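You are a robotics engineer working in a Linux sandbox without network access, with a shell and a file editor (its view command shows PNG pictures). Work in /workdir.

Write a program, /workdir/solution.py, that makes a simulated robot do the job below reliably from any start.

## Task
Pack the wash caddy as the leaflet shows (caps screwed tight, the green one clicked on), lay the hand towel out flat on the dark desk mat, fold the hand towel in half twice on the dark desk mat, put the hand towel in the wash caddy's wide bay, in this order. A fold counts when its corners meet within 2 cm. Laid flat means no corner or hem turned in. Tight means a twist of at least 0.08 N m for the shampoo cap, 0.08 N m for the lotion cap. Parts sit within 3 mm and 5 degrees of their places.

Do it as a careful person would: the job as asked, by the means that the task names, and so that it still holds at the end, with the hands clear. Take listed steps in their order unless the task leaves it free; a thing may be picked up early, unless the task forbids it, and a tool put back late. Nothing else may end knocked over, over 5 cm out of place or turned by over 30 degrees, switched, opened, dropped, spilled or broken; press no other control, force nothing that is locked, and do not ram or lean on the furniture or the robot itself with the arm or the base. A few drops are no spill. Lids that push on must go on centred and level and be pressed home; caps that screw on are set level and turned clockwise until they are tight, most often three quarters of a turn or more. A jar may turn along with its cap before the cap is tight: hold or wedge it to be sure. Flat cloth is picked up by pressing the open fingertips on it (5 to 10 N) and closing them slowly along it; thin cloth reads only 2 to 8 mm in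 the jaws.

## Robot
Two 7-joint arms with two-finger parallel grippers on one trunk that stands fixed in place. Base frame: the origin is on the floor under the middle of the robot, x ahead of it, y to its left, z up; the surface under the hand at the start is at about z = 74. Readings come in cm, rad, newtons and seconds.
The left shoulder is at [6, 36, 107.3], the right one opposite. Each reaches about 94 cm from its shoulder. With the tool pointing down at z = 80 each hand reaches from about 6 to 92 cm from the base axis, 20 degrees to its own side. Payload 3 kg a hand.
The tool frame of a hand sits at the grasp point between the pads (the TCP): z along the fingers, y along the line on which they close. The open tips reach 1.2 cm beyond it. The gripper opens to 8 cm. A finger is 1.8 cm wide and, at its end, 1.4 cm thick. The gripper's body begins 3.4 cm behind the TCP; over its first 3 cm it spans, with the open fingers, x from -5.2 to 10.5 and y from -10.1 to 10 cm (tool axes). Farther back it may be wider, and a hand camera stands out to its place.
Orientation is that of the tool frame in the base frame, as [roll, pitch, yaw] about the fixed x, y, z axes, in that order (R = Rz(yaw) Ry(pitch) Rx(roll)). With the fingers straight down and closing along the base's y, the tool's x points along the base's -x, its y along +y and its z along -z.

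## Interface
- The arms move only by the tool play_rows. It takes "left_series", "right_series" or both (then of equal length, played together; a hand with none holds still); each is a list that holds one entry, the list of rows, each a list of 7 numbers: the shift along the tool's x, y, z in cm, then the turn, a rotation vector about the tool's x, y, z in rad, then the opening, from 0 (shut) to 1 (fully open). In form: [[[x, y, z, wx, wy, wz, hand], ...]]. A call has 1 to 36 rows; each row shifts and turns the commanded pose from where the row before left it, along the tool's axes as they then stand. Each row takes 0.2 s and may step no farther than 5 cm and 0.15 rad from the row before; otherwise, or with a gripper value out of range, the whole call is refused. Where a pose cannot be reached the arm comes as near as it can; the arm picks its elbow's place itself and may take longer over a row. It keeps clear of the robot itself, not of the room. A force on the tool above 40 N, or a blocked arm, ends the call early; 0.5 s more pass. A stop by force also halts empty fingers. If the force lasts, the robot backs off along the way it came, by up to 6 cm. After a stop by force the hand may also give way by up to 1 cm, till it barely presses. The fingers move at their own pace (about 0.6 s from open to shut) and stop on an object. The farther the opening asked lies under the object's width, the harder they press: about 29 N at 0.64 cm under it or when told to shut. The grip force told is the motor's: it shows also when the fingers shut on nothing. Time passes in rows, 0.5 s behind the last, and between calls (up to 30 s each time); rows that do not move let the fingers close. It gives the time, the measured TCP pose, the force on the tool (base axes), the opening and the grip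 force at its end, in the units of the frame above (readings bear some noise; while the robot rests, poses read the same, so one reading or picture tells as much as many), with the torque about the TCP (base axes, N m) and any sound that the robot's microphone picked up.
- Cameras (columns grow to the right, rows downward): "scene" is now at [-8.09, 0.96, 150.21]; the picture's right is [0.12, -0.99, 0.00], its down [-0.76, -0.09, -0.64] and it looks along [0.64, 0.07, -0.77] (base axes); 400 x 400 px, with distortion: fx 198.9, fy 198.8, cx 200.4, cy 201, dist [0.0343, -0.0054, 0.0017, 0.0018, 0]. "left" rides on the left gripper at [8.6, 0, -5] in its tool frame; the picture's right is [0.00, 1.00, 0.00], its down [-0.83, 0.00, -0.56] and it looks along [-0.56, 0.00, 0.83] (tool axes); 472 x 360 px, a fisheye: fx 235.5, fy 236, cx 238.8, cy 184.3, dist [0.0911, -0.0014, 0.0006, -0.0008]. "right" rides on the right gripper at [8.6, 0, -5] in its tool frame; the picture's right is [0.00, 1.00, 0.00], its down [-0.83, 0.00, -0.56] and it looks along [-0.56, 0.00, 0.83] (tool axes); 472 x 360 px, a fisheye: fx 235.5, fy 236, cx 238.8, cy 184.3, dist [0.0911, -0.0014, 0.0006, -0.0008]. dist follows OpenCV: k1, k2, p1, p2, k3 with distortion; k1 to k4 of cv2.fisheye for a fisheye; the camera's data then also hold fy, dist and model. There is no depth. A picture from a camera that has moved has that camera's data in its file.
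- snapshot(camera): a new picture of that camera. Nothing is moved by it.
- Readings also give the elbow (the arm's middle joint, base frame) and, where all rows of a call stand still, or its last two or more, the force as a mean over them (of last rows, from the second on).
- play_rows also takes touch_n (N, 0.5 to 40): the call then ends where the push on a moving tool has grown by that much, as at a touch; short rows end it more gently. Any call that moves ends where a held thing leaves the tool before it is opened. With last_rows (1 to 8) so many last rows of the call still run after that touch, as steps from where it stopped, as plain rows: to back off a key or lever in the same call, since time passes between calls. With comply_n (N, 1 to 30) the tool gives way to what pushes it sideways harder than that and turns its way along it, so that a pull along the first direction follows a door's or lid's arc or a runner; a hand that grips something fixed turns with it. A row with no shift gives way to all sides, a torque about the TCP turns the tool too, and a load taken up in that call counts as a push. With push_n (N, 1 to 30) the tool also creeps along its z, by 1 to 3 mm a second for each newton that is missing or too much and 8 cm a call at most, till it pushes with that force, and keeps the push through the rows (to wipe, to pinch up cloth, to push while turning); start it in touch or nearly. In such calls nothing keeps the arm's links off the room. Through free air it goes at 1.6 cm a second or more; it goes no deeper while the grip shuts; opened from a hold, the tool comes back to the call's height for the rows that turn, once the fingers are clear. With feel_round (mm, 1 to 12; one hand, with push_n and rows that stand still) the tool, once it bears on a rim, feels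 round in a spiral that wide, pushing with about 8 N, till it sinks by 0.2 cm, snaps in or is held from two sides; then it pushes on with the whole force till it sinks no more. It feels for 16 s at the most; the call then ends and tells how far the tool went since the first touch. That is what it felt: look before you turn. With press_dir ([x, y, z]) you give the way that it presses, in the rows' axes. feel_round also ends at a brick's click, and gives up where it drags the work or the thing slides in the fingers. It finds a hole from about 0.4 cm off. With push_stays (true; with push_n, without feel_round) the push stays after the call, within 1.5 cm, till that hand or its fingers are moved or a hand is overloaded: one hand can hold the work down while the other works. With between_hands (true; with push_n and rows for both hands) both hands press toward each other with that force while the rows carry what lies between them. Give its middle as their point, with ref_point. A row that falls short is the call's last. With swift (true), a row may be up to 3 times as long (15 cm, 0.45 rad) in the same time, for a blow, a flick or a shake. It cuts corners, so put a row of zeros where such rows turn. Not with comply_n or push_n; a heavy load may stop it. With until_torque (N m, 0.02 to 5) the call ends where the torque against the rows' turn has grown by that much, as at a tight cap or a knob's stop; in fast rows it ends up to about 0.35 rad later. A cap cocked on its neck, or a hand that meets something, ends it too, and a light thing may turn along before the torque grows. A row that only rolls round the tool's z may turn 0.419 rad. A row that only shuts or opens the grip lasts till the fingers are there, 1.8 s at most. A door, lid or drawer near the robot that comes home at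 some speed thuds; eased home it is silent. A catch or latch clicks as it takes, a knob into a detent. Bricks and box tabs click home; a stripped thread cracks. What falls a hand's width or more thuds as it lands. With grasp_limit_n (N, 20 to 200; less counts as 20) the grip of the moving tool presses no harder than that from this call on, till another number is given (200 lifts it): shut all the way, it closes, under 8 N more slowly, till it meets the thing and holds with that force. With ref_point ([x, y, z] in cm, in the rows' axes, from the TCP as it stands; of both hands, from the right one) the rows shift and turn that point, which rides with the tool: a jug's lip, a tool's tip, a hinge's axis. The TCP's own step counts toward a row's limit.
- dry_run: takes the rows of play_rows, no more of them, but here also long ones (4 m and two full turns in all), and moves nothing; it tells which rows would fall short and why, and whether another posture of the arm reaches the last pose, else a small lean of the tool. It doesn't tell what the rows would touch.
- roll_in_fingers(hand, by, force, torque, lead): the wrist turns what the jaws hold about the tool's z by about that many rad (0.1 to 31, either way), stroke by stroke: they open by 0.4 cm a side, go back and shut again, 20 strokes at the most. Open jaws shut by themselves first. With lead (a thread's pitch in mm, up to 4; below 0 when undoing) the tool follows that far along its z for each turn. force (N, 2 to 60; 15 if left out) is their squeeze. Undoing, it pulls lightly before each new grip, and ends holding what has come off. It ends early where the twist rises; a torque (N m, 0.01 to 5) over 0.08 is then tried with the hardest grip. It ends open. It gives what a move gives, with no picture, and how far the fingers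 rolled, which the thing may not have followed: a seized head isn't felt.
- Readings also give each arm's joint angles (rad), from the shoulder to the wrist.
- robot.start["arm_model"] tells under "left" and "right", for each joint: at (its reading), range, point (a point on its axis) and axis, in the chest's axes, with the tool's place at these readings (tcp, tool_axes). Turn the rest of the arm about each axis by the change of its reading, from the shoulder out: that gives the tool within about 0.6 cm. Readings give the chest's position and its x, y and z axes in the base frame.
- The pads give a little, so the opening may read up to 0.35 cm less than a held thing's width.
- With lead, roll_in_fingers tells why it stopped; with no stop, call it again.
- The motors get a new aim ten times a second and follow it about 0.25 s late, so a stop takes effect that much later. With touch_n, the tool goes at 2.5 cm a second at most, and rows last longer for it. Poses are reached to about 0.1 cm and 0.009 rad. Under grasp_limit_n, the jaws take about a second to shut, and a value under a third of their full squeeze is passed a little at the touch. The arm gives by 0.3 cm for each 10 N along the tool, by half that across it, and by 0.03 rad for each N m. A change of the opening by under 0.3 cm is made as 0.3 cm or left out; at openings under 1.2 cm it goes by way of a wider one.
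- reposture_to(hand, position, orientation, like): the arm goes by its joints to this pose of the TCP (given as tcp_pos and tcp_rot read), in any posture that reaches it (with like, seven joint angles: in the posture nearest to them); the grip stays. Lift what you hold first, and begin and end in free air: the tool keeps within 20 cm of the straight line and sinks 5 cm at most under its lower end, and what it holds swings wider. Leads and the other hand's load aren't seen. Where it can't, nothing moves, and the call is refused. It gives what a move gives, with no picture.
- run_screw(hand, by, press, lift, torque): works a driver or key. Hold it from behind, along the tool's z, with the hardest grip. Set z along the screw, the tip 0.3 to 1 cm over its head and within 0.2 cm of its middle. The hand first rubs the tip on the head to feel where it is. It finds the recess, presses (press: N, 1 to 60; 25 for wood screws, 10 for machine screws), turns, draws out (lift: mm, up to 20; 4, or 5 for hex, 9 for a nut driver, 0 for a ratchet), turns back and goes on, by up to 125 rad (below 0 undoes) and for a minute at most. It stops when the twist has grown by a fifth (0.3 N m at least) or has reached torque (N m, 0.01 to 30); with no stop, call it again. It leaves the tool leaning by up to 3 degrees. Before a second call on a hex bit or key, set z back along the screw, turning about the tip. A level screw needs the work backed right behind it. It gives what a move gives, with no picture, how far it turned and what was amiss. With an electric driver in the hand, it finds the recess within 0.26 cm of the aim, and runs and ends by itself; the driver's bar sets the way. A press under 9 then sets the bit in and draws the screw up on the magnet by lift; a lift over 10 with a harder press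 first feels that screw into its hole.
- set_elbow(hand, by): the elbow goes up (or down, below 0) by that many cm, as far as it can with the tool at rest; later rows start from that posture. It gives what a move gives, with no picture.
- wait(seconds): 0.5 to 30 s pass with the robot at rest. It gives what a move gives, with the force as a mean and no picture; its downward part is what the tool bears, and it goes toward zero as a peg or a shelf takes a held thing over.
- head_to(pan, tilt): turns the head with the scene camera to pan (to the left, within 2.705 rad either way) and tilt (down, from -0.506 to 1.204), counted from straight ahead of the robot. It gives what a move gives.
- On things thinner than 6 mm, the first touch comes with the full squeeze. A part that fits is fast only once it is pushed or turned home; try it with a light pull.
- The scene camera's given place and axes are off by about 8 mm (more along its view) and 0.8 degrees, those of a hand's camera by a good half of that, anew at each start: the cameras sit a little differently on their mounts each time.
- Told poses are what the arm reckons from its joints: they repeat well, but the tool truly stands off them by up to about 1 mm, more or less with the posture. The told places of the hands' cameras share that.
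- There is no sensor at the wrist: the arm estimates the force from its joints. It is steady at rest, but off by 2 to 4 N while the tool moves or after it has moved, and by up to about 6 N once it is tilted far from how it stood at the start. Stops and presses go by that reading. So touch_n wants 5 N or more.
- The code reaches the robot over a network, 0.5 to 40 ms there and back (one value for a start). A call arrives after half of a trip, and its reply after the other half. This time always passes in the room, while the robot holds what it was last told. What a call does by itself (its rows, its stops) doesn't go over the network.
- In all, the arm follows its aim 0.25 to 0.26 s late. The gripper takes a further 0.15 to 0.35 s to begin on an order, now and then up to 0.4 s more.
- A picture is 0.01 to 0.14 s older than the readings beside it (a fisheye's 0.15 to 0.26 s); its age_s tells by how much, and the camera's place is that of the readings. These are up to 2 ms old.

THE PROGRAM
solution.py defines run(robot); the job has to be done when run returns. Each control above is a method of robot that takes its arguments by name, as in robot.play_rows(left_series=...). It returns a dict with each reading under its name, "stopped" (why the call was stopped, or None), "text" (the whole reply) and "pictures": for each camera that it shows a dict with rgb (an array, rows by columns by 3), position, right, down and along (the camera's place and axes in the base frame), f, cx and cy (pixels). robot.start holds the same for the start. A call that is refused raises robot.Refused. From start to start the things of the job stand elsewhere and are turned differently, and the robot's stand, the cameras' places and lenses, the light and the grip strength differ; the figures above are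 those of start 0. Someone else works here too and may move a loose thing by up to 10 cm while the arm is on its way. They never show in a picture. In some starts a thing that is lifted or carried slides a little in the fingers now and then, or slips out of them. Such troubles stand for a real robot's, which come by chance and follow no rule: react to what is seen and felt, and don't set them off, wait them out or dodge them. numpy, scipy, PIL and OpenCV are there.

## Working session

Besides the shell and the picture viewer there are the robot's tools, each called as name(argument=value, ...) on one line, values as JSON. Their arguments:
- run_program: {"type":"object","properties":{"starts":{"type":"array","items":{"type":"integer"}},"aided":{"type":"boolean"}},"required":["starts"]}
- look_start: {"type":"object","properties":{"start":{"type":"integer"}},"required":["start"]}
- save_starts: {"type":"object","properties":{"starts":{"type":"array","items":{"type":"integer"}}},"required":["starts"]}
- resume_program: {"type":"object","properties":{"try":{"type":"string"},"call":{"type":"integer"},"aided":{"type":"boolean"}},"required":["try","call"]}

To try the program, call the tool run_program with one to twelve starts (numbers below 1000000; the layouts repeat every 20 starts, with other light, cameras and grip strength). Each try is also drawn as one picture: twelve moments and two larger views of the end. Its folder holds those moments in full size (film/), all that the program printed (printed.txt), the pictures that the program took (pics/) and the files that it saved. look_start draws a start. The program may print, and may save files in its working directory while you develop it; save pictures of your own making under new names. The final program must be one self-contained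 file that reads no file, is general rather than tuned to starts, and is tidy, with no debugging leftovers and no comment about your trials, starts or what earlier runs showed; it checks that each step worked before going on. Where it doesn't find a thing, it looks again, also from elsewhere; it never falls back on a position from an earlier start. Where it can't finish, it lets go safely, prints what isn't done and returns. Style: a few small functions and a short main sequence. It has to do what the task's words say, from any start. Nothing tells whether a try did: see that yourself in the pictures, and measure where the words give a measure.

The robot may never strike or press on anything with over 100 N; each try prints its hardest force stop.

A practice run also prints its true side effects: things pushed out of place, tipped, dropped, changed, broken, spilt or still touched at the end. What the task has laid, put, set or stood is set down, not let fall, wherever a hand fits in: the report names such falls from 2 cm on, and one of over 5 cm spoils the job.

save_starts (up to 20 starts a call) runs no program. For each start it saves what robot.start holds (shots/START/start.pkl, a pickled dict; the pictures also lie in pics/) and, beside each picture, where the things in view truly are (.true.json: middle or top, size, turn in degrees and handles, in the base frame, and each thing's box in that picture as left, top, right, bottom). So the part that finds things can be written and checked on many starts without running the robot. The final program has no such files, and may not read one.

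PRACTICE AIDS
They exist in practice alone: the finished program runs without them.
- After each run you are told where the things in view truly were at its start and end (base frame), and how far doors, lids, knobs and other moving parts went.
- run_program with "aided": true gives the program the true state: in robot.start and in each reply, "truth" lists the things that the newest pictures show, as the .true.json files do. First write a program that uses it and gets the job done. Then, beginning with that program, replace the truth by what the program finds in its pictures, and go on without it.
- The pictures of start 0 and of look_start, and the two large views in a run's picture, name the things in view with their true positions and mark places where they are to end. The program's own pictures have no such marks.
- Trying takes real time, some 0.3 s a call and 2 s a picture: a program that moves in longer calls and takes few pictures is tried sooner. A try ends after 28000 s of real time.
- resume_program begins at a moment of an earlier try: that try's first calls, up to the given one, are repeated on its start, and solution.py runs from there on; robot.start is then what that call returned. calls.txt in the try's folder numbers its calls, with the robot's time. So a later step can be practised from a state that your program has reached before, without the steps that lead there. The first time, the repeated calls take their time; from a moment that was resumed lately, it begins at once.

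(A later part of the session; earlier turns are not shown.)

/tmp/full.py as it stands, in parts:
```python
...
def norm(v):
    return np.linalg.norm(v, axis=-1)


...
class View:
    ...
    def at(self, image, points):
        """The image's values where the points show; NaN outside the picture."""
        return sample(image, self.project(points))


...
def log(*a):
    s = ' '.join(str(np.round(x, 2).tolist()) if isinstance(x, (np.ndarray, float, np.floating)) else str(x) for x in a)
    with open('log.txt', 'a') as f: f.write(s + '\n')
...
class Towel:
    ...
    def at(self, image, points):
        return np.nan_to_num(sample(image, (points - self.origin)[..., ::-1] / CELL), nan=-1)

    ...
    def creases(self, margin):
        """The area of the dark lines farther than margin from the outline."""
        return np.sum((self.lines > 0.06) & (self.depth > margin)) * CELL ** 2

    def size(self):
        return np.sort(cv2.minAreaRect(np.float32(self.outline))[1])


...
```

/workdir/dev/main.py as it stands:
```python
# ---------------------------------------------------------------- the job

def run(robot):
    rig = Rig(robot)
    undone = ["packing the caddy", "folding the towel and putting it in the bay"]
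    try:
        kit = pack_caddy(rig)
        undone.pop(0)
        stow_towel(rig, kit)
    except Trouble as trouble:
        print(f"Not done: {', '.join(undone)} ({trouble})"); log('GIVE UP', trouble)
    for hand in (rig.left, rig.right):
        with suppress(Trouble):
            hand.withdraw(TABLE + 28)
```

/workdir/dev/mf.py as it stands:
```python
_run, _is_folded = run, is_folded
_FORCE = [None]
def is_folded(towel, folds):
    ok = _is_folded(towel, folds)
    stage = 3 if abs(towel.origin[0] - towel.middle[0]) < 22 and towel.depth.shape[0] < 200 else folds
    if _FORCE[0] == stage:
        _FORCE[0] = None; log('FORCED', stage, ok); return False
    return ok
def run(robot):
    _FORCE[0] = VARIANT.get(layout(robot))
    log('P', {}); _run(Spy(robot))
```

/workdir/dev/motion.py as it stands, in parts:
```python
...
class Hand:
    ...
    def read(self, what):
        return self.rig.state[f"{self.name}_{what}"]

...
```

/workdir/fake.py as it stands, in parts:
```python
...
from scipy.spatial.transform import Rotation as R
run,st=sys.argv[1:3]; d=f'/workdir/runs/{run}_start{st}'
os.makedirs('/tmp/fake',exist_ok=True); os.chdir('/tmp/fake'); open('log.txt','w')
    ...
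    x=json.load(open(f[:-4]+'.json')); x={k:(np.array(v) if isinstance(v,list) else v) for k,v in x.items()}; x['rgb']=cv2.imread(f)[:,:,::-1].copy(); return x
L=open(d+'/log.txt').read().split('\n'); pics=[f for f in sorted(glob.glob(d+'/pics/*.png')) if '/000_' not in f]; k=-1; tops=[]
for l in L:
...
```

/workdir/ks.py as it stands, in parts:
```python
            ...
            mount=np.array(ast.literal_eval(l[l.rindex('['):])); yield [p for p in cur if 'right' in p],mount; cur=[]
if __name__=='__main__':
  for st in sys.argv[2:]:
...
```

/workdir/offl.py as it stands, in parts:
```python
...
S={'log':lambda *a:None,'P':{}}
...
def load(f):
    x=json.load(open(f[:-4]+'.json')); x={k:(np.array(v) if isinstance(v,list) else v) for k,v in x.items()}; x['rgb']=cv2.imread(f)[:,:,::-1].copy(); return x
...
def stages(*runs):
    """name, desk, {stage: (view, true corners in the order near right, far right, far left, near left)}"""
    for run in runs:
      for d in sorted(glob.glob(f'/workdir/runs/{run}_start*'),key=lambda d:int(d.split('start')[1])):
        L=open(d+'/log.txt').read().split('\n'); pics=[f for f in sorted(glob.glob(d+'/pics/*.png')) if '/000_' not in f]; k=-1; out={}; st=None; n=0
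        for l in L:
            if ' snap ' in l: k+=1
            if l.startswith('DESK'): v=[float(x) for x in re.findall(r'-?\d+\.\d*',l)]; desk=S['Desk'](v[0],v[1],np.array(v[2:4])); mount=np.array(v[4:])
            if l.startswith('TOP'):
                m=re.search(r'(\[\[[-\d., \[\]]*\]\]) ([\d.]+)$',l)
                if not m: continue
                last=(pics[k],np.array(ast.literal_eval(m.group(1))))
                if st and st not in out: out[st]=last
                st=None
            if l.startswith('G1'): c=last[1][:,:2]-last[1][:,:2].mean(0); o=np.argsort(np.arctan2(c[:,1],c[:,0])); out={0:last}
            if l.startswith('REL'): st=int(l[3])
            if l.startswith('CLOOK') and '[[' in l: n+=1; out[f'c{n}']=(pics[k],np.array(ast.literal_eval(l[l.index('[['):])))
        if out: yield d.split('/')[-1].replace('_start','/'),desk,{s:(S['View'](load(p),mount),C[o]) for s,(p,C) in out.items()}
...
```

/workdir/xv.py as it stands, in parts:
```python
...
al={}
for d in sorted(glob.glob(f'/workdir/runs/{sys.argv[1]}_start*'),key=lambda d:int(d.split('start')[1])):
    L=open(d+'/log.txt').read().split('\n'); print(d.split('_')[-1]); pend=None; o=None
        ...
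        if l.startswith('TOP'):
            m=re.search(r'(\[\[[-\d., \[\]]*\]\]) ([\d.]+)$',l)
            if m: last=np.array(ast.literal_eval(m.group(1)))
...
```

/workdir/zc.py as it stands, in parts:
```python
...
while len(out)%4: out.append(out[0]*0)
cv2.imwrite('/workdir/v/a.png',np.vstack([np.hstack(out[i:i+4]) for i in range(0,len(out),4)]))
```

run_program(starts=[80,81,82,83,84,86,87,88,89,93,98,99], aided=true)

```text
start 80: the program ran to its end; ended at 773 s after 302 calls; force stops 0; side effects: none; picture: runs/028_start80/film.png
truly, at the start (base frame, cm): shampoo bottle middle [45.0, -27.8, 79.4], turned -90.0 degrees; lotion bottle middle [62.0, -27.8, 79.4], turned -90.0 degrees; mist bottle middle [53.5, -27.8, 80.2], turned -90.0 degrees; shampoo cap middle [53.5, -34.5, 75.4], turned -90.0 degrees; lotion cap middle [45.0, -34.5, 75.4], turned -90.0 degrees; mist cap middle [62.0, -34.5, 76.2], turned -90.0 degrees; hand towel middle [54.9, 31.5, 76.6], its own corners [[47.3, 41.1, 74.3], [59.6, 38.6, 74.3], [69.5, 27.6, 74.6], [53.3, 38.6, 76.8]], 23% lying open; dark desk mat top [58.5, 9.0, 74.0], turned -90.0 degrees; wash caddy's wide bay top [53.5, -2.4, 74.6], turned -90.0 degrees; wash caddy middle [53.5, -7.0, 76.3], turned -90.0 degrees; bottle tray middle [53.5, -31.0, 74.6], turned -90.0 degrees; wash caddy leaflet middle [81.2, -4.0, 87.3], turned -86.0 degrees; socket bar switch middle [93.9, 34.8, 82.1], turned to -6.0 degrees (shut -6.0, open 6.0)
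truly, at the end (base frame, cm): shampoo bottle middle [61.7, -16.8, 79.6], turned -92.0 degrees; lotion bottle middle [53.5, -16.8, 79.6], turned -90.0 degrees; mist bottle middle [45.3, -16.7, 80.4], turned -90.0 degrees; shampoo cap middle [61.7, -16.8, 84.0], turned 178.0 degrees; lotion cap middle [53.5, -16.8, 84.0], turned 180.0 degrees; mist cap middle [45.3, -16.7, 84.9], turned -90.0 degrees; hand towel middle [52.7, -2.2, 75.8], its own corners [[43.9, -9.5, 76.1], [43.9, -9.3, 77.2], [42.9, -9.0, 74.9], [43.0, -8.8, 75.5]], 26% lying open; dark desk mat top [58.5, 9.0, 74.0], turned -90.0 degrees; wash caddy's wide bay top [53.5, -2.4, 74.6], turned -90.0 degrees; bottle tray middle [53.5, -31.0, 74.6], turned -90.0 degrees; wash caddy middle [53.5, -7.0, 76.3], turned -90.0 degrees; wash caddy leaflet middle [81.2, -4.0, 87.3], turned -86.0 degrees
truly, parts that move: socket bar switch turns from -6 (shut) to 6 (open) degrees: -6 at the start, -6 to -6 on the way, -6 at the end

start 81: the program ran to its end; ended at 971 s after 378 calls; force stops 0; side effects: none; picture: runs/028_start81/film.png
truly, at the start (base frame, cm): shampoo bottle middle [50.0, -42.8, 79.4], turned -90.0 degrees; lotion bottle middle [67.0, -42.8, 79.4], turned -90.0 degrees; mist bottle middle [58.5, -42.8, 80.2], turned -90.0 degrees; shampoo cap middle [58.5, -49.5, 75.4], turned -90.0 degrees; lotion cap middle [50.0, -49.5, 75.4], turned -90.0 degrees; mist cap middle [67.0, -49.5, 76.2], turned -90.0 degrees; hand towel middle [59.9, 16.5, 76.6], its own corners [[52.3, 26.1, 74.3], [64.6, 23.6, 74.3], [74.5, 12.6, 74.6], [58.3, 23.6, 76.8]], 23% lying open; dark desk mat top [63.5, -6.0, 74.0], turned -90.0 degrees; wash caddy's wide bay top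 [58.5, -17.4, 74.6], turned -90.0 degrees; bottle tray middle [58.5, -46.0, 74.6], turned -90.0 degrees; wash caddy middle [58.5, -22.0, 76.3], turned -90.0 degrees; socket bar switch middle [98.9, 19.8, 82.1], turned to -6.0 degrees (shut -6.0, open 6.0); wash caddy leaflet middle [86.7, -20.3, 87.3], turned -92.0 degrees
truly, at the end (base frame, cm): shampoo bottle middle [66.6, -31.9, 79.6], turned -91.0 degrees; lotion bottle middle [58.4, -31.8, 79.6], turned -92.0 degrees; mist bottle middle [50.2, -31.9, 80.4], turned -90.0 degrees; shampoo cap middle [66.6, -31.9, 84.0], turned 85.0 degrees; lotion cap middle [58.4, -31.8, 84.0], turned 178.0 degrees; mist cap middle [50.2, -31.9, 84.9], turned -90.0 degrees; hand towel middle [57.8, -17.3, 75.9], its own corners [[49.6, -25.3, 76.7], [48.5, -24.6, 76.2], [48.8, -24.3, 75.6], [49.1, -24.7, 75.1]], 25% lying open; dark desk mat top [63.5, -6.0, 74.0], turned -90.0 degrees; wash caddy's wide bay top [58.5, -17.5, 74.6], turned -90.0 degrees; bottle tray middle [58.5, -46.0, 74.6], turned -90.0 degrees; wash caddy middle [58.5, -22.1, 76.3], turned -90.0 degrees; wash caddy leaflet middle [86.7, -20.3, 87.3], turned -92.0 degrees
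truly, parts that move: socket bar switch turns from -6 (shut) to 6 (open) degrees: -6 at the start, -6 to -6 on the way, -6 at the end

start 82: the program ran to its end; ended at 1245 s after 493 calls; force stops 0; side effects: none; picture: runs/028_start82/film.png
truly, at the start (base frame, cm): shampoo bottle middle [45.0, -32.8, 79.4], turned -90.0 degrees; lotion bottle middle [62.0, -32.8, 79.4], turned -90.0 degrees; mist bottle middle [53.5, -32.8, 80.2], turned -90.0 degrees; shampoo cap middle [53.5, -39.5, 75.4], turned -90.0 degrees; lotion cap middle [45.0, -39.5, 75.4], turned -90.0 degrees; mist cap middle [62.0, -39.5, 76.2], turned -90.0 degrees; hand towel middle [54.9, 26.5, 76.6], its own corners [[47.3, 36.1, 74.3], [59.6, 33.6, 74.3], [69.5, 22.6, 74.6], [53.3, 33.6, 76.8]], 23% lying open; dark desk mat top [58.5, 4.0, 74.0], turned -90.0 degrees; wash caddy's wide bay top [53.5, -7.4, 74.6], turned -90.0 degrees; wash caddy middle [53.5, -12.0, 76.3], turned -90.0 degrees; wash caddy leaflet middle [82.3, -11.5, 87.3], turned -92.0 degrees; bottle tray middle [53.5, -36.0, 74.6], turned -90.0 degrees; socket bar switch middle [93.9, 29.8, 82.1], turned to -6.0 degrees (shut -6.0, open 6.0)
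truly, at the end (base frame, cm): shampoo bottle middle [61.5, -22.1, 79.6], turned -92.0 degrees; lotion bottle middle [53.2, -22.0, 79.6], turned -93.0 degrees; mist bottle middle [45.1, -21.8, 80.4], turned -91.0 degrees; shampoo cap middle [61.5, -22.1, 84.0], turned 179.0 degrees; lotion cap middle [53.2, -22.0, 84.0], turned 178.0 degrees; mist cap middle [45.1, -21.8, 84.9], turned -89.0 degrees; hand towel middle [52.9, -7.5, 75.8], its own corners [[43.8, -15.4, 75.4], [43.8, -14.8, 74.9], [44.7, -15.0, 76.7], [43.5, -14.7, 76.0]], 25% lying open; dark desk mat top [58.5, 4.0, 74.0], turned -90.0 degrees; wash caddy's wide bay top [53.5, -7.5, 74.6], turned -91.0 degrees; bottle tray middle [53.5, -36.0, 74.6], turned -90.0 degrees; wash caddy middle [53.4, -12.1, 76.3], turned -91.0 degrees
truly, parts that move: socket bar switch turns from -6 (shut) to 6 (open) degrees: -6 at the start, -6 to -6 on the way, -6 at the end
trying again: the pinch missed the lowest layer

start 83: the program ran to its end; ended at 1347 s after 513 calls; force stops 0; side effects: none; picture: runs/028_start83/film.png
truly, at the start (base frame, cm): shampoo bottle middle [45.0, -47.8, 79.4], turned -90.0 degrees; lotion bottle middle [62.0, -47.8, 79.4], turned -90.0 degrees; mist bottle middle [53.5, -47.8, 80.2], turned -90.0 degrees; shampoo cap middle [53.5, -54.5, 75.4], turned -90.0 degrees; lotion cap middle [45.0, -54.5, 75.4], turned -90.0 degrees; mist cap middle [62.0, -54.5, 76.2], turned -90.0 degrees; hand towel middle [54.9, 11.5, 76.6], its own corners [[47.3, 21.1, 74.3], [59.6, 18.6, 74.3], [69.5, 7.6, 74.6], [53.3, 18.6, 76.8]], 23% lying open; dark desk mat top [58.5, -11.0, 74.0], turned -90.0 degrees; wash caddy's wide bay top [53.5, -22.4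, 74.6], turned -90.0 degrees; bottle tray middle [53.5, -51.0, 74.6], turned -90.0 degrees; wash caddy middle [53.5, -27.0, 76.3], turned -90.0 degrees; wash caddy leaflet middle [82.9, -26.4, 87.3], turned -93.0 degrees; socket bar switch middle [93.9, 14.8, 82.1], turned to -6.0 degrees (shut -6.0, open 6.0)
truly, at the end (base frame, cm): shampoo bottle middle [61.6, -36.8, 79.6], turned -91.0 degrees; lotion bottle middle [53.5, -36.8, 79.6], turned -92.0 degrees; mist bottle middle [45.3, -36.7, 80.4], turned -90.0 degrees; shampoo cap middle [61.6, -36.8, 84.0], turned 178.0 degrees; lotion cap middle [53.5, -36.8, 84.0], turned -163.0 degrees; mist cap middle [45.3, -36.7, 84.9], turned -90.0 degrees; hand towel middle [52.8, -22.0, 75.9], its own corners [[43.7, -29.3, 75.5], [43.8, -29.5, 74.9], [44.8, -30.3, 76.8], [44.1, -29.3, 76.1]], 26% lying open; dark desk mat top [58.5, -11.0, 74.0], turned -90.0 degrees; wash caddy's wide bay top [53.5, -22.4, 74.6], turned -90.0 degrees; bottle tray middle [53.5, -51.0, 74.6], turned -90.0 degrees; wash caddy middle [53.5, -27.0, 76.3], turned -90.0 degrees
truly, parts that move: socket bar switch turns from -6 (shut) to 6 (open) degrees: -6 at the start, -6 to -6 on the way, -6 at the end
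trying again: stopped in row 3 (left hand): the held thing left the tool; the commanded pose is now the measured one

start 84: the program ran to its end; ended at 680 s after 270 calls; force stops 0; side effects: none; picture: runs/028_start84/film.png
truly, at the start (base frame, cm): shampoo bottle middle [40.0, -37.8, 79.4], turned -90.0 degrees; lotion bottle middle [57.0, -37.8, 79.4], turned -90.0 degrees; mist bottle middle [48.5, -37.8, 80.2], turned -90.0 degrees; shampoo cap middle [48.5, -44.5, 75.4], turned -90.0 degrees; lotion cap middle [40.0, -44.5, 75.4], turned -90.0 degrees; mist cap middle [57.0, -44.5, 76.2], turned -90.0 degrees; hand towel middle [49.9, 21.5, 76.6], its own corners [[42.3, 31.1, 74.3], [54.6, 28.6, 74.3], [64.5, 17.6, 74.6], [48.3, 28.6, 76.8]], 23% lying open; dark desk mat top [53.5, -1.0, 74.0], turned -90.0 degrees; wash caddy's wide bay top [48.5, -12.4, 74.6], turned -90.0 degrees; bottle tray middle [48.5, -41.0, 74.6], turned -90.0 degrees; wash caddy middle [48.5, -17.0, 76.3], turned -90.0 degrees; wash caddy leaflet middle [78.2, -13.7, 87.3], turned -99.0 degrees; socket bar switch middle [88.9, 24.8, 82.1], turned to -6.0 degrees (shut -6.0, open 6.0)
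truly, at the end (base frame, cm): shampoo bottle middle [56.7, -26.9, 79.6], turned -92.0 degrees; lotion bottle middle [48.5, -27.0, 79.6], turned -91.0 degrees; mist bottle middle [40.4, -27.0, 80.4], turned -90.0 degrees; shampoo cap middle [56.7, -26.9, 84.0], turned 96.0 degrees; lotion cap middle [48.5, -27.0, 84.0], turned 178.0 degrees; mist cap middle [40.4, -27.0, 84.9], turned -90.0 degrees; hand towel middle [48.1, -13.4, 75.8], its own corners [[38.6, -20.9, 76.1], [39.9, -20.6, 77.1], [39.1, -21.1, 74.9], [39.2, -20.8, 75.5]], 26% lying open; dark desk mat top [53.5, -1.0, 74.0], turned -90.0 degrees; wash caddy's wide bay top [48.6, -12.5, 74.6], turned -90.0 degrees; bottle tray middle [48.5, -41.0, 74.6], turned -90.0 degrees; wash caddy middle [48.5, -17.1, 76.3], turned -90.0 degrees
truly, parts that move: socket bar switch turns from -6 (shut) to 6 (open) degrees: -6 at the start, -6 to -6 on the way, -6 at the end

start 86: the program ran to its end; ended at 1043 s after 391 calls; force stops 0; side effects: none; picture: runs/028_start86/film.png
truly, at the start (base frame, cm): shampoo bottle middle [35.0, -47.8, 79.4], turned -90.0 degrees; lotion bottle middle [52.0, -47.8, 79.4], turned -90.0 degrees; mist bottle middle [43.5, -47.8, 80.2], turned -90.0 degrees; shampoo cap middle [43.5, -54.5, 75.4], turned -90.0 degrees; lotion cap middle [35.0, -54.5, 75.4], turned -90.0 degrees; mist cap middle [52.0, -54.5, 76.2], turned -90.0 degrees; hand towel middle [44.9, 11.5, 76.6], its own corners [[37.3, 21.1, 74.3], [49.6, 18.6, 74.3], [59.5, 7.6, 74.6], [43.3, 18.6, 76.8]], 23% lying open; dark desk mat top [48.5, -11.0, 74.0], turned -90.0 degrees; wash caddy's wide bay top [43.5, -22.4, 74.6], turned -90.0 degrees; wash caddy leaflet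 middle [71.5, -25.4, 87.3], turned -92.0 degrees; wash caddy middle [43.5, -27.0, 76.3], turned -90.0 degrees; bottle tray middle [43.5, -51.0, 74.6], turned -90.0 degrees; socket bar switch middle [83.9, 14.8, 82.1], turned to -6.0 degrees (shut -6.0, open 6.0)
truly, at the end (base frame, cm): shampoo bottle middle [51.7, -36.8, 79.6], turned -92.0 degrees; lotion bottle middle [43.5, -36.8, 79.6], turned -91.0 degrees; mist bottle middle [35.3, -36.7, 80.4], turned -90.0 degrees; shampoo cap middle [51.7, -36.8, 84.0], turned 178.0 degrees; lotion cap middle [43.5, -36.8, 84.0], turned 179.0 degrees; mist cap middle [35.3, -36.7, 84.9], turned -91.0 degrees; hand towel middle [43.6, -22.8, 75.9], its own corners [[33.9, -30.1, 75.0], [34.2, -30.0, 75.8], [34.9, -30.1, 76.3], [35.0, -29.6, 77.1]], 25% lying open; dark desk mat top [48.5, -11.0, 74.0], turned -90.0 degrees; wash caddy's wide bay top [43.5, -22.4, 74.6], turned -90.0 degrees; bottle tray middle [43.5, -51.0, 74.6], turned -90.0 degrees; wash caddy middle [43.5, -27.0, 76.3], turned -90.0 degrees; wash caddy leaflet middle [71.5, -25.4, 87.3], turned -92.0 degrees
truly, parts that move: socket bar switch turns from -6 (shut) to 6 (open) degrees: -6 at the start, -6 to -6 on the way, -6 at the end

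start 87: the program ran to its end; ended at 679 s after 270 calls; force stops 0; side effects: none; picture: runs/028_start87/film.png
truly, at the start (base frame, cm): shampoo bottle middle [40.0, -47.8, 79.4], turned -90.0 degrees; lotion bottle middle [57.0, -47.8, 79.4], turned -90.0 degrees; mist bottle middle [48.5, -47.8, 80.2], turned -90.0 degrees; shampoo cap middle [48.5, -54.5, 75.4], turned -90.0 degrees; lotion cap middle [40.0, -54.5, 75.4], turned -90.0 degrees; mist cap middle [57.0, -54.5, 76.2], turned -90.0 degrees; hand towel middle [49.9, 11.5, 76.6], its own corners [[42.3, 21.1, 74.3], [54.6, 18.6, 74.3], [64.5, 7.6, 74.6], [48.3, 18.6, 76.8]], 23% lying open; dark desk mat top [53.5, -11.0, 74.0], turned -90.0 degrees; wash caddy's wide bay top [48.5, -22.4, 74.6], turned -90.0 degrees; wash caddy middle [48.5, -27.0, 76.3], turned -90.0 degrees; bottle tray middle [48.5, -51.0, 74.6], turned -90.0 degrees; wash caddy leaflet middle [75.5, -28.0, 87.3], turned -90.0 degrees; socket bar switch middle [88.9, 14.8, 82.1], turned to -6.0 degrees (shut -6.0, open 6.0)
truly, at the end (base frame, cm): shampoo bottle middle [56.7, -36.8, 79.6], turned -92.0 degrees; lotion bottle middle [48.6, -36.8, 79.6], turned -91.0 degrees; mist bottle middle [40.4, -36.7, 80.4], turned -90.0 degrees; shampoo cap middle [56.7, -36.8, 84.0], turned 178.0 degrees; lotion cap middle [48.6, -36.8, 84.0], turned -180.0 degrees; mist cap middle [40.4, -36.7, 84.9], turned -90.0 degrees; hand towel middle [47.2, -22.4, 75.8], its own corners [[36.9, -28.9, 76.2], [38.3, -29.3, 77.1], [37.5, -28.9, 74.9], [37.6, -29.2, 75.6]], 25% lying open; dark desk mat top [53.5, -11.0, 74.0], turned -90.0 degrees; wash caddy's wide bay top [48.5, -22.4, 74.6], turned -90.0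 degrees; bottle tray middle [48.5, -51.0, 74.6], turned -90.0 degrees; wash caddy middle [48.5, -27.0, 76.3], turned -90.0 degrees; wash caddy leaflet middle [75.5, -28.0, 87.3], turned -90.0 degrees
truly, parts that move: socket bar switch turns from -6 (shut) to 6 (open) degrees: -6 at the start, -6 to -6 on the way, -6 at the end

start 88: the program ran to its end; ended at 700 s after 281 calls; force stops 0; side effects: none; picture: runs/028_start88/film.png
truly, at the start (base frame, cm): shampoo bottle middle [45.0, -37.8, 79.4], turned -90.0 degrees; lotion bottle middle [62.0, -37.8, 79.4], turned -90.0 degrees; mist bottle middle [53.5, -37.8, 80.2], turned -90.0 degrees; shampoo cap middle [53.5, -44.5, 75.4], turned -90.0 degrees; lotion cap middle [45.0, -44.5, 75.4], turned -90.0 degrees; mist cap middle [62.0, -44.5, 76.2], turned -90.0 degrees; hand towel middle [54.9, 21.5, 76.6], its own corners [[47.3, 31.1, 74.3], [59.6, 28.6, 74.3], [69.5, 17.6, 74.6], [53.3, 28.6, 76.8]], 23% lying open; dark desk mat top [58.5, -1.0, 74.0], turned -90.0 degrees; wash caddy's wide bay top [53.5, -12.4, 74.6], turned -90.0 degrees; bottle tray middle [53.5, -41.0, 74.6], turned -90.0 degrees; wash caddy middle [53.5, -17.0, 76.3], turned -90.0 degrees; wash caddy leaflet middle [80.3, -16.0, 87.3], turned -88.0 degrees; socket bar switch middle [93.9, 24.8, 82.1], turned to -6.0 degrees (shut -6.0, open 6.0)
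truly, at the end (base frame, cm): shampoo bottle middle [61.7, -26.7, 79.6], turned -90.0 degrees; lotion bottle middle [53.5, -26.7, 79.6], turned -91.0 degrees; mist bottle middle [45.4, -26.7, 80.4], turned -90.0 degrees; shampoo cap middle [61.7, -26.7, 84.0], turned 180.0 degrees; lotion cap middle [53.5, -26.7, 84.0], turned 178.0 degrees; mist cap middle [45.4, -26.7, 84.9], turned -90.0 degrees; hand towel middle [52.8, -12.5, 75.8], its own corners [[43.2, -19.9, 76.1], [44.7, -20.4, 77.1], [43.6, -19.6, 74.9], [43.6, -19.8, 75.5]], 26% lying open; dark desk mat top [58.5, -1.0, 74.0], turned -90.0 degrees; wash caddy's wide bay top [53.5, -12.3, 74.6], turned -90.0 degrees; bottle tray middle [53.5, -41.0, 74.6], turned -90.0 degrees; wash caddy middle [53.5, -16.9, 76.3], turned -90.0 degrees; wash caddy leaflet middle [80.3, -16.0, 87.3], turned -88.0 degrees
truly, parts that move: socket bar switch turns from -6 (shut) to 6 (open) degrees: -6 at the start, -6 to -6 on the way, -6 at the end
trying again: the pinch got too little or too much cloth

start 89: the program ran to its end; ended at 716 s after 283 calls; force stops 2, the hardest at 40 N; side effects: none; picture: runs/028_start89/film.png
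truly, at the start (base frame, cm): shampoo bottle middle [35.0, -32.8, 79.4], turned -90.0 degrees; lotion bottle middle [52.0, -32.8, 79.4], turned -90.0 degrees; mist bottle middle [43.5, -32.8, 80.2], turned -90.0 degrees; shampoo cap middle [43.5, -39.5, 75.4], turned -90.0 degrees; lotion cap middle [35.0, -39.5, 75.4], turned -90.0 degrees; mist cap middle [52.0, -39.5, 76.2], turned -90.0 degrees; hand towel middle [44.9, 26.5, 76.6], its own corners [[37.3, 36.1, 74.3], [49.6, 33.6, 74.3], [59.5, 22.6, 74.6], [43.3, 33.6, 76.8]], 23% lying open; dark desk mat top [48.5, 4.0, 74.0], turned -90.0 degrees; wash caddy's wide bay top [43.5, -7.4, 74.6], turned -90.0 degrees; wash caddy leaflet middle [70.5, -13.0, 87.3], turned -90.0 degrees; bottle tray middle [43.5, -36.0, 74.6], turned -90.0 degrees; wash caddy middle [43.5, -12.0, 76.3], turned -90.0 degrees; socket bar switch middle [83.9, 29.8, 82.1], turned to -6.0 degrees (shut -6.0, open 6.0)
truly, at the end (base frame, cm): shampoo bottle middle [51.7, -21.8, 79.6], turned -92.0 degrees; lotion bottle middle [43.5, -21.8, 79.6], turned -91.0 degrees; mist bottle middle [35.3, -21.7, 80.4], turned -90.0 degrees; shampoo cap middle [51.7, -21.8, 84.0], turned 179.0 degrees; lotion cap middle [43.5, -21.8, 84.0], turned -176.0 degrees; mist cap middle [35.3, -21.7, 84.9], turned -90.0 degrees; hand towel middle [42.4, -8.0, 75.8], its own corners [[32.9, -15.4, 76.0], [34.0, -15.1, 77.2], [33.5, -15.7, 74.9], [33.5, -15.6, 75.5]], 26% lying open; dark desk mat top [48.5, 4.0, 74.0], turned -90.0 degrees; wash caddy's wide bay top [43.5, -7.4, 74.6], turned -90.0 degrees; bottle tray middle [43.5, -36.0, 74.6], turned -90.0 degrees; wash caddy middle [43.5, -12.0, 76.3], turned -90.0 degrees; wash caddy leaflet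 middle [70.5, -13.0, 87.3], turned -90.0 degrees
truly, parts that move: socket bar switch turns from -6 (shut) to 6 (open) degrees: -6 at the start, -6 to -6 on the way, -6 at the end
trying again: ('cap', 'blue') has moved

start 93: the program ran to its end; ended at 1161 s after 461 calls; force stops 1, the hardest at 40 N; side effects: none; picture: runs/028_start93/film.png
truly, at the start (base frame, cm): shampoo bottle middle [35.0, -37.8, 79.4], turned -90.0 degrees; lotion bottle middle [52.0, -37.8, 79.4], turned -90.0 degrees; mist bottle middle [43.5, -37.8, 80.2], turned -90.0 degrees; shampoo cap middle [43.5, -44.5, 75.4], turned -90.0 degrees; lotion cap middle [35.0, -44.5, 75.4], turned -90.0 degrees; mist cap middle [52.0, -44.5, 76.2], turned -90.0 degrees; hand towel middle [44.9, 21.5, 76.6], its own corners [[37.3, 31.1, 74.3], [49.6, 28.6, 74.3], [59.5, 17.6, 74.6], [43.3, 28.6, 76.8]], 23% lying open; dark desk mat top [48.5, -1.0, 74.0], turned -90.0 degrees; wash caddy's wide bay top [43.5, -12.4, 74.6], turned -90.0 degrees; wash caddy leaflet middle [71.8, -15.1, 87.3], turned -84.0 degrees; wash caddy middle [43.5, -17.0, 76.3], turned -90.0 degrees; socket bar switch middle [83.9, 24.8, 82.1], turned to -6.0 degrees (shut -6.0, open 6.0); bottle tray middle [43.5, -41.0, 74.6], turned -90.0 degrees
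truly, at the end (base frame, cm): shampoo bottle middle [51.7, -27.0, 79.6], turned -92.0 degrees; lotion bottle middle [43.4, -26.9, 79.6], turned -92.0 degrees; mist bottle middle [35.3, -27.0, 80.4], turned -90.0 degrees; shampoo cap middle [51.7, -27.0, 84.0], turned 178.0 degrees; lotion cap middle [43.4, -26.9, 84.0], turned 178.0 degrees; mist cap middle [35.3, -27.0, 84.9], turned -90.0 degrees; hand towel middle [42.0, -12.8, 75.8], its own corners [[32.5, -19.7, 76.3], [33.8, -19.3, 76.9], [32.4, -20.5, 75.0], [32.9, -20.1, 75.6]], 26% lying open; dark desk mat top [48.5, -1.0, 74.0], turned -90.0 degrees; wash caddy's wide bay top [43.5, -12.6, 74.6], turned -90.0 degrees; bottle tray middle [43.5, -41.0, 74.6], turned -90.0 degrees; wash caddy middle [43.5, -17.2, 76.3], turned -90.0 degrees; wash caddy leaflet middle [71.8, -15.1, 87.3], turned -84.0 degrees
truly, parts that move: socket bar switch turns from -6 (shut) to 6 (open) degrees: -6 at the start, -6 to -6 on the way, -6 at the end
trying again: stopped in row 7 (right hand): the held thing left the tool; the commanded pose is now the measured one
trying again: the pinch missed the lowest layer

start 98: the program ran to its end; ended at 674 s after 269 calls; force stops 0; side effects: none; picture: runs/028_start98/film.png
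truly, at the start (base frame, cm): shampoo bottle middle [45.0, -42.8, 79.4], turned -90.0 degrees; lotion bottle middle [62.0, -42.8, 79.4], turned -90.0 degrees; mist bottle middle [53.5, -42.8, 80.2], turned -90.0 degrees; shampoo cap middle [53.5, -49.5, 75.4], turned -90.0 degrees; lotion cap middle [45.0, -49.5, 75.4], turned -90.0 degrees; mist cap middle [62.0, -49.5, 76.2], turned -90.0 degrees; hand towel middle [54.9, 16.5, 76.6], its own corners [[47.3, 26.1, 74.3], [59.6, 23.6, 74.3], [69.5, 12.6, 74.6], [53.3, 23.6, 76.8]], 23% lying open; dark desk mat top [58.5, -6.0, 74.0], turned -90.0 degrees; wash caddy's wide bay top [53.5, -17.4, 74.6], turned -90.0 degrees; wash caddy middle [53.5, -22.0, 76.3], turned -90.0 degrees; bottle tray middle [53.5, -46.0, 74.6], turned -90.0 degrees; wash caddy leaflet middle [83.1, -19.7, 87.3], turned -98.0 degrees
truly, at the end (base frame, cm): shampoo bottle middle [61.7, -31.8, 79.6], turned -91.0 degrees; lotion bottle middle [53.5, -31.7, 79.6], turned -91.0 degrees; mist bottle middle [45.4, -31.7, 80.4], turned -90.0 degrees; shampoo cap middle [61.7, -31.8, 84.0], turned -180.0 degrees; lotion cap middle [53.5, -31.7, 84.0], turned 179.0 degrees; mist cap middle [45.4, -31.7, 84.9], turned -90.0 degrees; hand towel middle [52.6, -17.1, 75.8], its own corners [[43.8, -24.8, 75.9], [44.1, -24.5, 77.5], [42.7, -23.5, 74.9], [42.6, -23.5, 75.6]], 26% lying open; dark desk mat top [58.5, -6.0, 74.0], turned -90.0 degrees; wash caddy's wide bay top [53.5, -17.3, 74.6], turned -90.0 degrees; bottle tray middle [53.5, -46.0, 74.6], turned -90.0 degrees; wash caddy middle [53.5, -21.9, 76.3], turned -90.0 degrees
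truly, parts that move: socket bar switch turns from -6 (shut) to 6 (open) degrees: -6 at the start, -6 to -6 on the way, -6 at the end

start 99: the program ran to its end; ended at 1498 s after 603 calls; force stops 0; side effects: none; picture: runs/028_start99/film.png
truly, at the start (base frame, cm): shampoo bottle middle [50.0, -47.8, 79.4], turned -90.0 degrees; lotion bottle middle [67.0, -47.8, 79.4], turned -90.0 degrees; mist bottle middle [58.5, -47.8, 80.2], turned -90.0 degrees; shampoo cap middle [58.5, -54.5, 75.4], turned -90.0 degrees; lotion cap middle [50.0, -54.5, 75.4], turned -90.0 degrees; mist cap middle [67.0, -54.5, 76.2], turned -90.0 degrees; hand towel middle [59.9, 11.5, 76.6], its own corners [[52.3, 21.1, 74.3], [64.6, 18.6, 74.3], [74.5, 7.6, 74.6], [58.3, 18.6, 76.8]], 23% lying open; dark desk mat top [63.5, -11.0, 74.0], turned -90.0 degrees; wash caddy's wide bay top [58.5, -22.4, 74.6], turned -90.0 degrees; wash caddy middle [58.5, -27.0, 76.3], turned -90.0 degrees; bottle tray middle [58.5, -51.0, 74.6], turned -90.0 degrees
truly, at the end (base frame, cm): shampoo bottle middle [66.6, -36.7, 79.6], turned -93.0 degrees; lotion bottle middle [58.4, -36.4, 79.6], turned -94.0 degrees; mist bottle middle [50.3, -36.0, 80.4], turned -93.0 degrees; shampoo cap middle [66.6, -36.7, 84.0], turned 177.0 degrees; lotion cap middle [58.4, -36.4, 84.0], turned 178.0 degrees; mist cap middle [50.3, -36.0, 84.9], turned -89.0 degrees; hand towel middle [58.2, -22.1, 76.0], its own corners [[50.1, -30.1, 76.9], [49.8, -30.1, 75.9], [50.0, -29.9, 75.4], [50.4, -30.1, 74.9]], 25% lying open; dark desk mat top [63.5, -11.0, 74.0], turned -90.0 degrees; wash caddy's wide bay top [59.1, -22.0, 74.6], turned -93.0 degrees; bottle tray middle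 [58.5, -51.0, 74.6], turned -90.0 degrees; wash caddy middle [58.9, -26.6, 76.3], turned -93.0 degrees; wash caddy leaflet middle [87.0, -24.2, 87.3], turned -83.0 degrees
truly, parts that move: socket bar switch turns from -6 (shut) to 6 (open) degrees: -6 at the start, -6 to -6 on the way, -6 at the end
trying again: stopped in row 3 (left hand): the held thing left the tool; the commanded pose is now the measured one
trying again: the pinch got too little or too much cloth
```

```bash
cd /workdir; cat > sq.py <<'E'
# sequence of moves and checks: sq.py RUN
import sys,glob,re,numpy as np,ast
def M(C): return max(np.linalg.norm(a[:2]-b[:2]) for a in C for b in C)
for d in sorted(glob.glob(f'/workdir/runs/{sys.argv[1]}_start*'),key=lambda d:int(d.split('start')[1])):
    out=[]; C=None
    for l in open(d+'/log.txt').read().split('\n'):
        if l.startswith('TOP'):
            m=re.search(r'(\[\[[-\d., \[\]]*\]\]) ([\d.]+)$',l); C=np.array(ast.literal_eval(m.group(1))) if m else None; sp=l.split()[2]; n=l.split()[1]
        if l.startswith('MOVE '): out.append(f'{n}:'+{'fold':'F','bay':'B','hang':'t'}.get(l[5:],l[5])+f'({sp[1:] if sp[0]=="0" else sp})')
        if l.startswith('PINCH') and out and (out[-1].split(':')[-1][0] in 'FB' or '-g' in sys.argv): out.append('g'+l[6:].replace(' ',''))
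        if l.startswith('FOLDED?'):
            D=np.linalg.norm(C[:,None,:2]-C[None,:,:2],axis=-1) if C is not None else np.zeros((4,4))
            out.append('{'+l[8:].replace(', ','x').replace('[','').replace(']','')+f' M{(D.max() if D.max()<30 else np.sort(D,1)[:,1].max()):.1f}'+'}')
        if l.startswith(('TROUBLE','GIVE','SNAG','FORCED')): out.append('<'+l[:56]+'>')
    print(d.split('_')[-1][5:],' '.join(out)); print()
E
python3 sq.py 028
```

```text
80 1:t(.24) 2:d(.6) 3:h(.61) 4:f(.86) 5:h(.83) 6:h(1.03) 7:F(1.03) g[0.41,0.39] {14.37x43.17 0.51 0.0 M1.1} 8:F(.51) g[0.67] {15.0x21.2 0.27 0.0 M1.1} 9:B(.27) g[1.84] {14.78x20.59 0.25 0.08 M1.1}

81 1:t(.24) 2:d(.7) 3:h(.57) 4:h(1.0) 5:F(1.02) g[0.41,0.41] {14.26x42.72 0.51 0.0 M0.9} 6:F(.51) g[0.71] {15.12x21.67 0.27 0.0 M1.3} <FORCED 2 True> 7:t(.27) 8:t(.35) 9:d(.48) 10:h(.6) 11:h(1.01) 12:F(1.02) g[0.54,0.39] {14.11x42.93 0.51 0.0 M1.1} 13:F(.51) g[0.68] {14.6x21.6 0.26 0.0 M0.9} 14:B(.26) g[1.7] {14.82x21.28 0.25 0.0 M1.3}

82 1:t(.24) 2:d(.53) 3:h(.61) 4:h(1.01) 5:F(1.02) g[0.4,0.55] {14.31x42.84 0.51 0.0 M1.2} 6:F(.51) g[0.68] {14.74x21.26 0.27 0.0 M0.8} 7:B(.27) g[1.81] {14.2x20.6 0.25 0.0 M1.1} <FORCED 3 True> 9:f(.45) 10:t(.49) 11:d(.62) 12:f(.59) 13:t(.51) 14:d(.44) 15:h(.62) 16:h(1.01) 17:F(1.02) g[0.42,0.4] {14.46x43.2 0.51 0.0 M0.8} 18:F(.51) g[0.7] {14.85x20.86 0.26 0.0 M0.9} 19:B(.26) g[1.63] <TROUBLE the pinch missed the lowest layer> {14.77x21.21 0.26 0.0 M1.4} 20:B(.26) g[1.77] {14.41x20.81 0.25 0.16 M1.2}

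83 1:t(.24) 2:d(.38) 3:f(.48) 4:h(.84) 5:h(.93) 6:h(.99) 7:F(1.03) g[0.58,0.55] {14.56x43.2 0.51 0.0 M0.7} 8:F(.51) g[0.82] {15.38x21.28 0.28 0.0 M2.1} 9:B(.28) g[1.71] {16.21x20.26 0.24 7.12 M1.7} 11:f(.36) 12:t(.4) 13:d(.51) 14:t(.38) 15:d(.61) <TROUBLE stopped in row 3 (left hand): the held thing lef> 16:t(.61) 17:d(.52) 18:h(.58) 19:h(1.02) 20:F(1.02) g[0.42,0.42] {14.35x43.42 0.51 0.0 M1.6} 21:F(.51) g[0.72] {14.69x21.66 0.27 0.0 M0.9} 22:B(.27) g[1.79] {15.16x20.89 0.26 1.12 M1.5}

84 1:t(.24) 2:d(.54) 3:h(.63) 4:h(1.01) 5:F(1.01) g[0.47,0.43] {14.22x42.8 0.5 0.0 M0.7} 6:F(.5) g[0.86] {14.82x21.79 0.27 0.0 M1.6} 7:B(.27) g[1.87] {14.28x21.24 0.26 0.0 M1.3}

86 1:t(.24) 2:d(.45) 3:h(.56) 4:f(.81) 5:h(1.0) 6:h(.89) 7:h(.85) 8:t(.88) 9:d(.44) 10:h(.62) 11:h(1.01) 12:F(1.02) g[0.56,0.41] {14.69x43.08 0.51 0.0 M0.9} 13:F(.51) g[0.73] {14.97x21.29 0.27 0.0 M0.8} 14:B(.27) g[1.71] {14.47x21.31 0.25 0.0 M1.2}

87 1:t(.24) 2:d(.49) 3:f(.62) 4:h(1.0) 5:F(1.02) g[0.59,0.41] {14.15x42.64 0.51 0.0 M0.6} 6:F(.51) g[0.85] {15.17x21.88 0.28 0.0 M1.5} 7:B(.28) g[1.66] {14.4x20.68 0.25 0.0 M1.5}

88 1:t(.24) 2:d(.54) 3:h(.59) 4:h(1.01) 5:F(1.02) g[0.43,0.43] {14.53x43.07 0.51 0.0 M0.7} 6:F(.51) g[0.97] <TROUBLE the pinch got too little or too much cloth> {14.68x42.27 0.5 0.2 M0.7} 7:F(.5) g[0.82] {14.98x21.8 0.28 0.0 M1.5} 8:B(.28) g[2.02] {15.09x20.91 0.26 0.0 M1.6}

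89 <TROUBLE ('cap', 'blue') has moved> 1:t(.24) 2:d(.5) 3:h(.63) 4:h(1.0) <SNAG stopped in row 3 (left hand): the force on the tool> <SNAG stopped in row 8 (left hand): the force on the tool> 5:F(1.02) g[0.42,0.42] {14.36x42.96 0.51 0.0 M1.2} 6:F(.51) g[0.65] {14.8x21.88 0.27 0.0 M1.0} 7:B(.27) g[1.71] {14.23x20.83 0.25 0.0 M1.1}

93 1:t(.24) 2:d(.43) 3:h(.61) 4:h(1.02) 5:F(1.04) g[0.42,0.42] {14.37x43.12 0.51 0.0 M0.8} 6:F(.51) g[0.78] {15.13x21.08 0.27 0.0 M1.1} 7:B(.27) g[1.92] {14.84x21.06 0.26 2.16 M1.6} <FORCED 3 True> 9:f(.37) <TROUBLE stopped in row 7 (right hand): the held thing le> 10:t(.35) 11:t(.46) 12:d(.42) 13:h(.62) <SNAG stopped in row 7 (left hand): the force on the tool> 14:h(1.02) 15:F(1.04) g[0.42,0.42] {14.44x42.92 0.52 0.0 M0.4} 16:F(.52) g[0.81] {15.07x21.32 0.27 0.0 M1.6} 17:B(.27) g[1.59] <TROUBLE the pinch missed the lowest layer> {15.22x21.49 0.27 0.0 M1.9} 18:B(.27) g[1.89] {14.22x21.11 0.25 1.4 M1.8}

98 1:t(.24) 2:d(.49) 3:h(.62) 4:h(1.02) 5:F(1.02) g[0.43,0.43] {14.34x43.01 0.51 0.0 M1.0} 6:F(.51) g[0.68] {15.09x21.35 0.27 0.04 M1.3} 7:B(.27) g[1.98] {15.34x20.54 0.26 0.0 M1.8}

99 1:t(.24) 2:d(.51) 3:h(.62) 4:h(1.03) 5:F(1.02) g[0.46,0.46] {14.62x42.88 0.51 0.0 M1.1} 6:F(.51) g[0.71] {15.06x21.6 0.28 0.0 M1.1} 7:B(.28) g[1.85] {15.14x20.75 0.25 7.24 M1.1} <TROUBLE stopped in row 3 (left hand): the held thing lef> {4.8x20.8 0.08 0.0 M1.1} 9:t(.08) <TROUBLE the pinch got too little or too much cloth> {4.6x20.8 0.08 0.0 M1.1} 10:t(.08) 11:t(.34) 12:t(.46) 13:d(.37) 14:h(.63) 15:h(1.02) 16:F(1.04) g[0.46,0.44] {14.64x43.21 0.52 0.0 M1.1} 17:F(.52) g[0.71] {14.63x21.57 0.27 0.0 M0.7} 18:B(.27) g[2.02] {15.19x19.92 0.25 10.68 M1.5} 20:t(.43) 21:d(.5) 22:h(.66) 23:h(.92) 24:h(.89) 25:h(1.03) 26:F(1.03) g[0.46,0.44] {14.4x43.23 0.51 0.0 M1.3} 27:F(.51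) g[0.76] {14.92x21.58 0.27 0.0 M0.8} 28:B(.27) g[1.93] {15.11x20.73 0.25 0.6 M0.6}
```

```bash
cd /workdir; cat > bv.py <<'E'
# bay views: bv.py run/start[/n] ...
import sys,re,glob,json,ast,cv2,numpy as np
from offl import S,load
def bay_views(run,st):
    d=f'/workdir/runs/{run}_start{st}'; L=open(d+'/log.txt').read().split('\n'); pics=[f for f in sorted(glob.glob(d+'/pics/*.png')) if '/000_' not in f]; k=-1; rel=False; out=[]
    for l in L:
        if ' snap ' in l: k+=1
        if l.startswith('DESK'): v=[float(x) for x in re.findall(r'-?\d+\.\d*',l)]; desk=S['Desk'](v[0],v[1],np.array(v[2:4])); mount=np.array(v[4:])
        if l.startswith('REL3'): rel=True
        if l.startswith('TOP') and rel:
            rel=False; m=re.search(r'(\[\[[-\d., \[\]]*\]\]) ([\d.]+)$',l)
            if not m or k>=len(pics): continue
            C=np.array(ast.literal_eval(m.group(1)))
            if C[:,1].mean()<desk.caddy[1]: out.append((S['View'](load(pics[k]),mount),desk.caddy-[0,9.9],C,[S['View'](load(p),mount) for p in pics[k+1:k+3]]))
    return out
def M(C): return max(np.linalg.norm(a[:2]-b[:2]) for a in C for b in C)
if __name__=='__main__':
    ims=[]
    for a in sys.argv[1:]:
        run,st,*n=a.split('/'); v,bay,C,_=bay_views(run,st)[int(n[0]) if n else -1]
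        T=S['Towel'](v,bay-18,bay+18,76); g=S['grid'](bay,16,0.1)[:,45:-45]
        im=np.stack([np.nan_to_num(v.at(v.rgb[...,k],S['level'](g,76))) for k in (2,1,0)],-1); im=np.uint8(np.clip(im*200/np.percentile(im[...,2],80),0,255))
        im2=im.copy(); im2[(T.at(T.lines,g)>0.06)&(T.at(T.depth,g)>2.2)]=(255,0,0)
        im=np.hstack([im[::-1,::-1],im2[::-1,::-1]]).copy()
        cv2.putText(im,f'{a} M{M(C):.1f} {T.size().round(1)} c{T.creases(2.2):.1f}',(4,14),0,.5,(0,255,0),1); ims.append(im)
    while len(ims)%3: ims.append(ims[0]*0)
    cv2.imwrite('/workdir/v/a.png',np.vstack([np.hstack(ims[i:i+3]) for i in range(0,len(ims),3)]))
E
ls runs/028_start99/pics/*.png | wc -l; grep -c ' snap ' runs/028_start99/log.txt; python3 bv.py 028/99/0 028/99/1 028/83/0 026/43 025/1 025/4 025/19 027/71 027/69 027/66 028/93/0 028/98
```

```text
118
115
```

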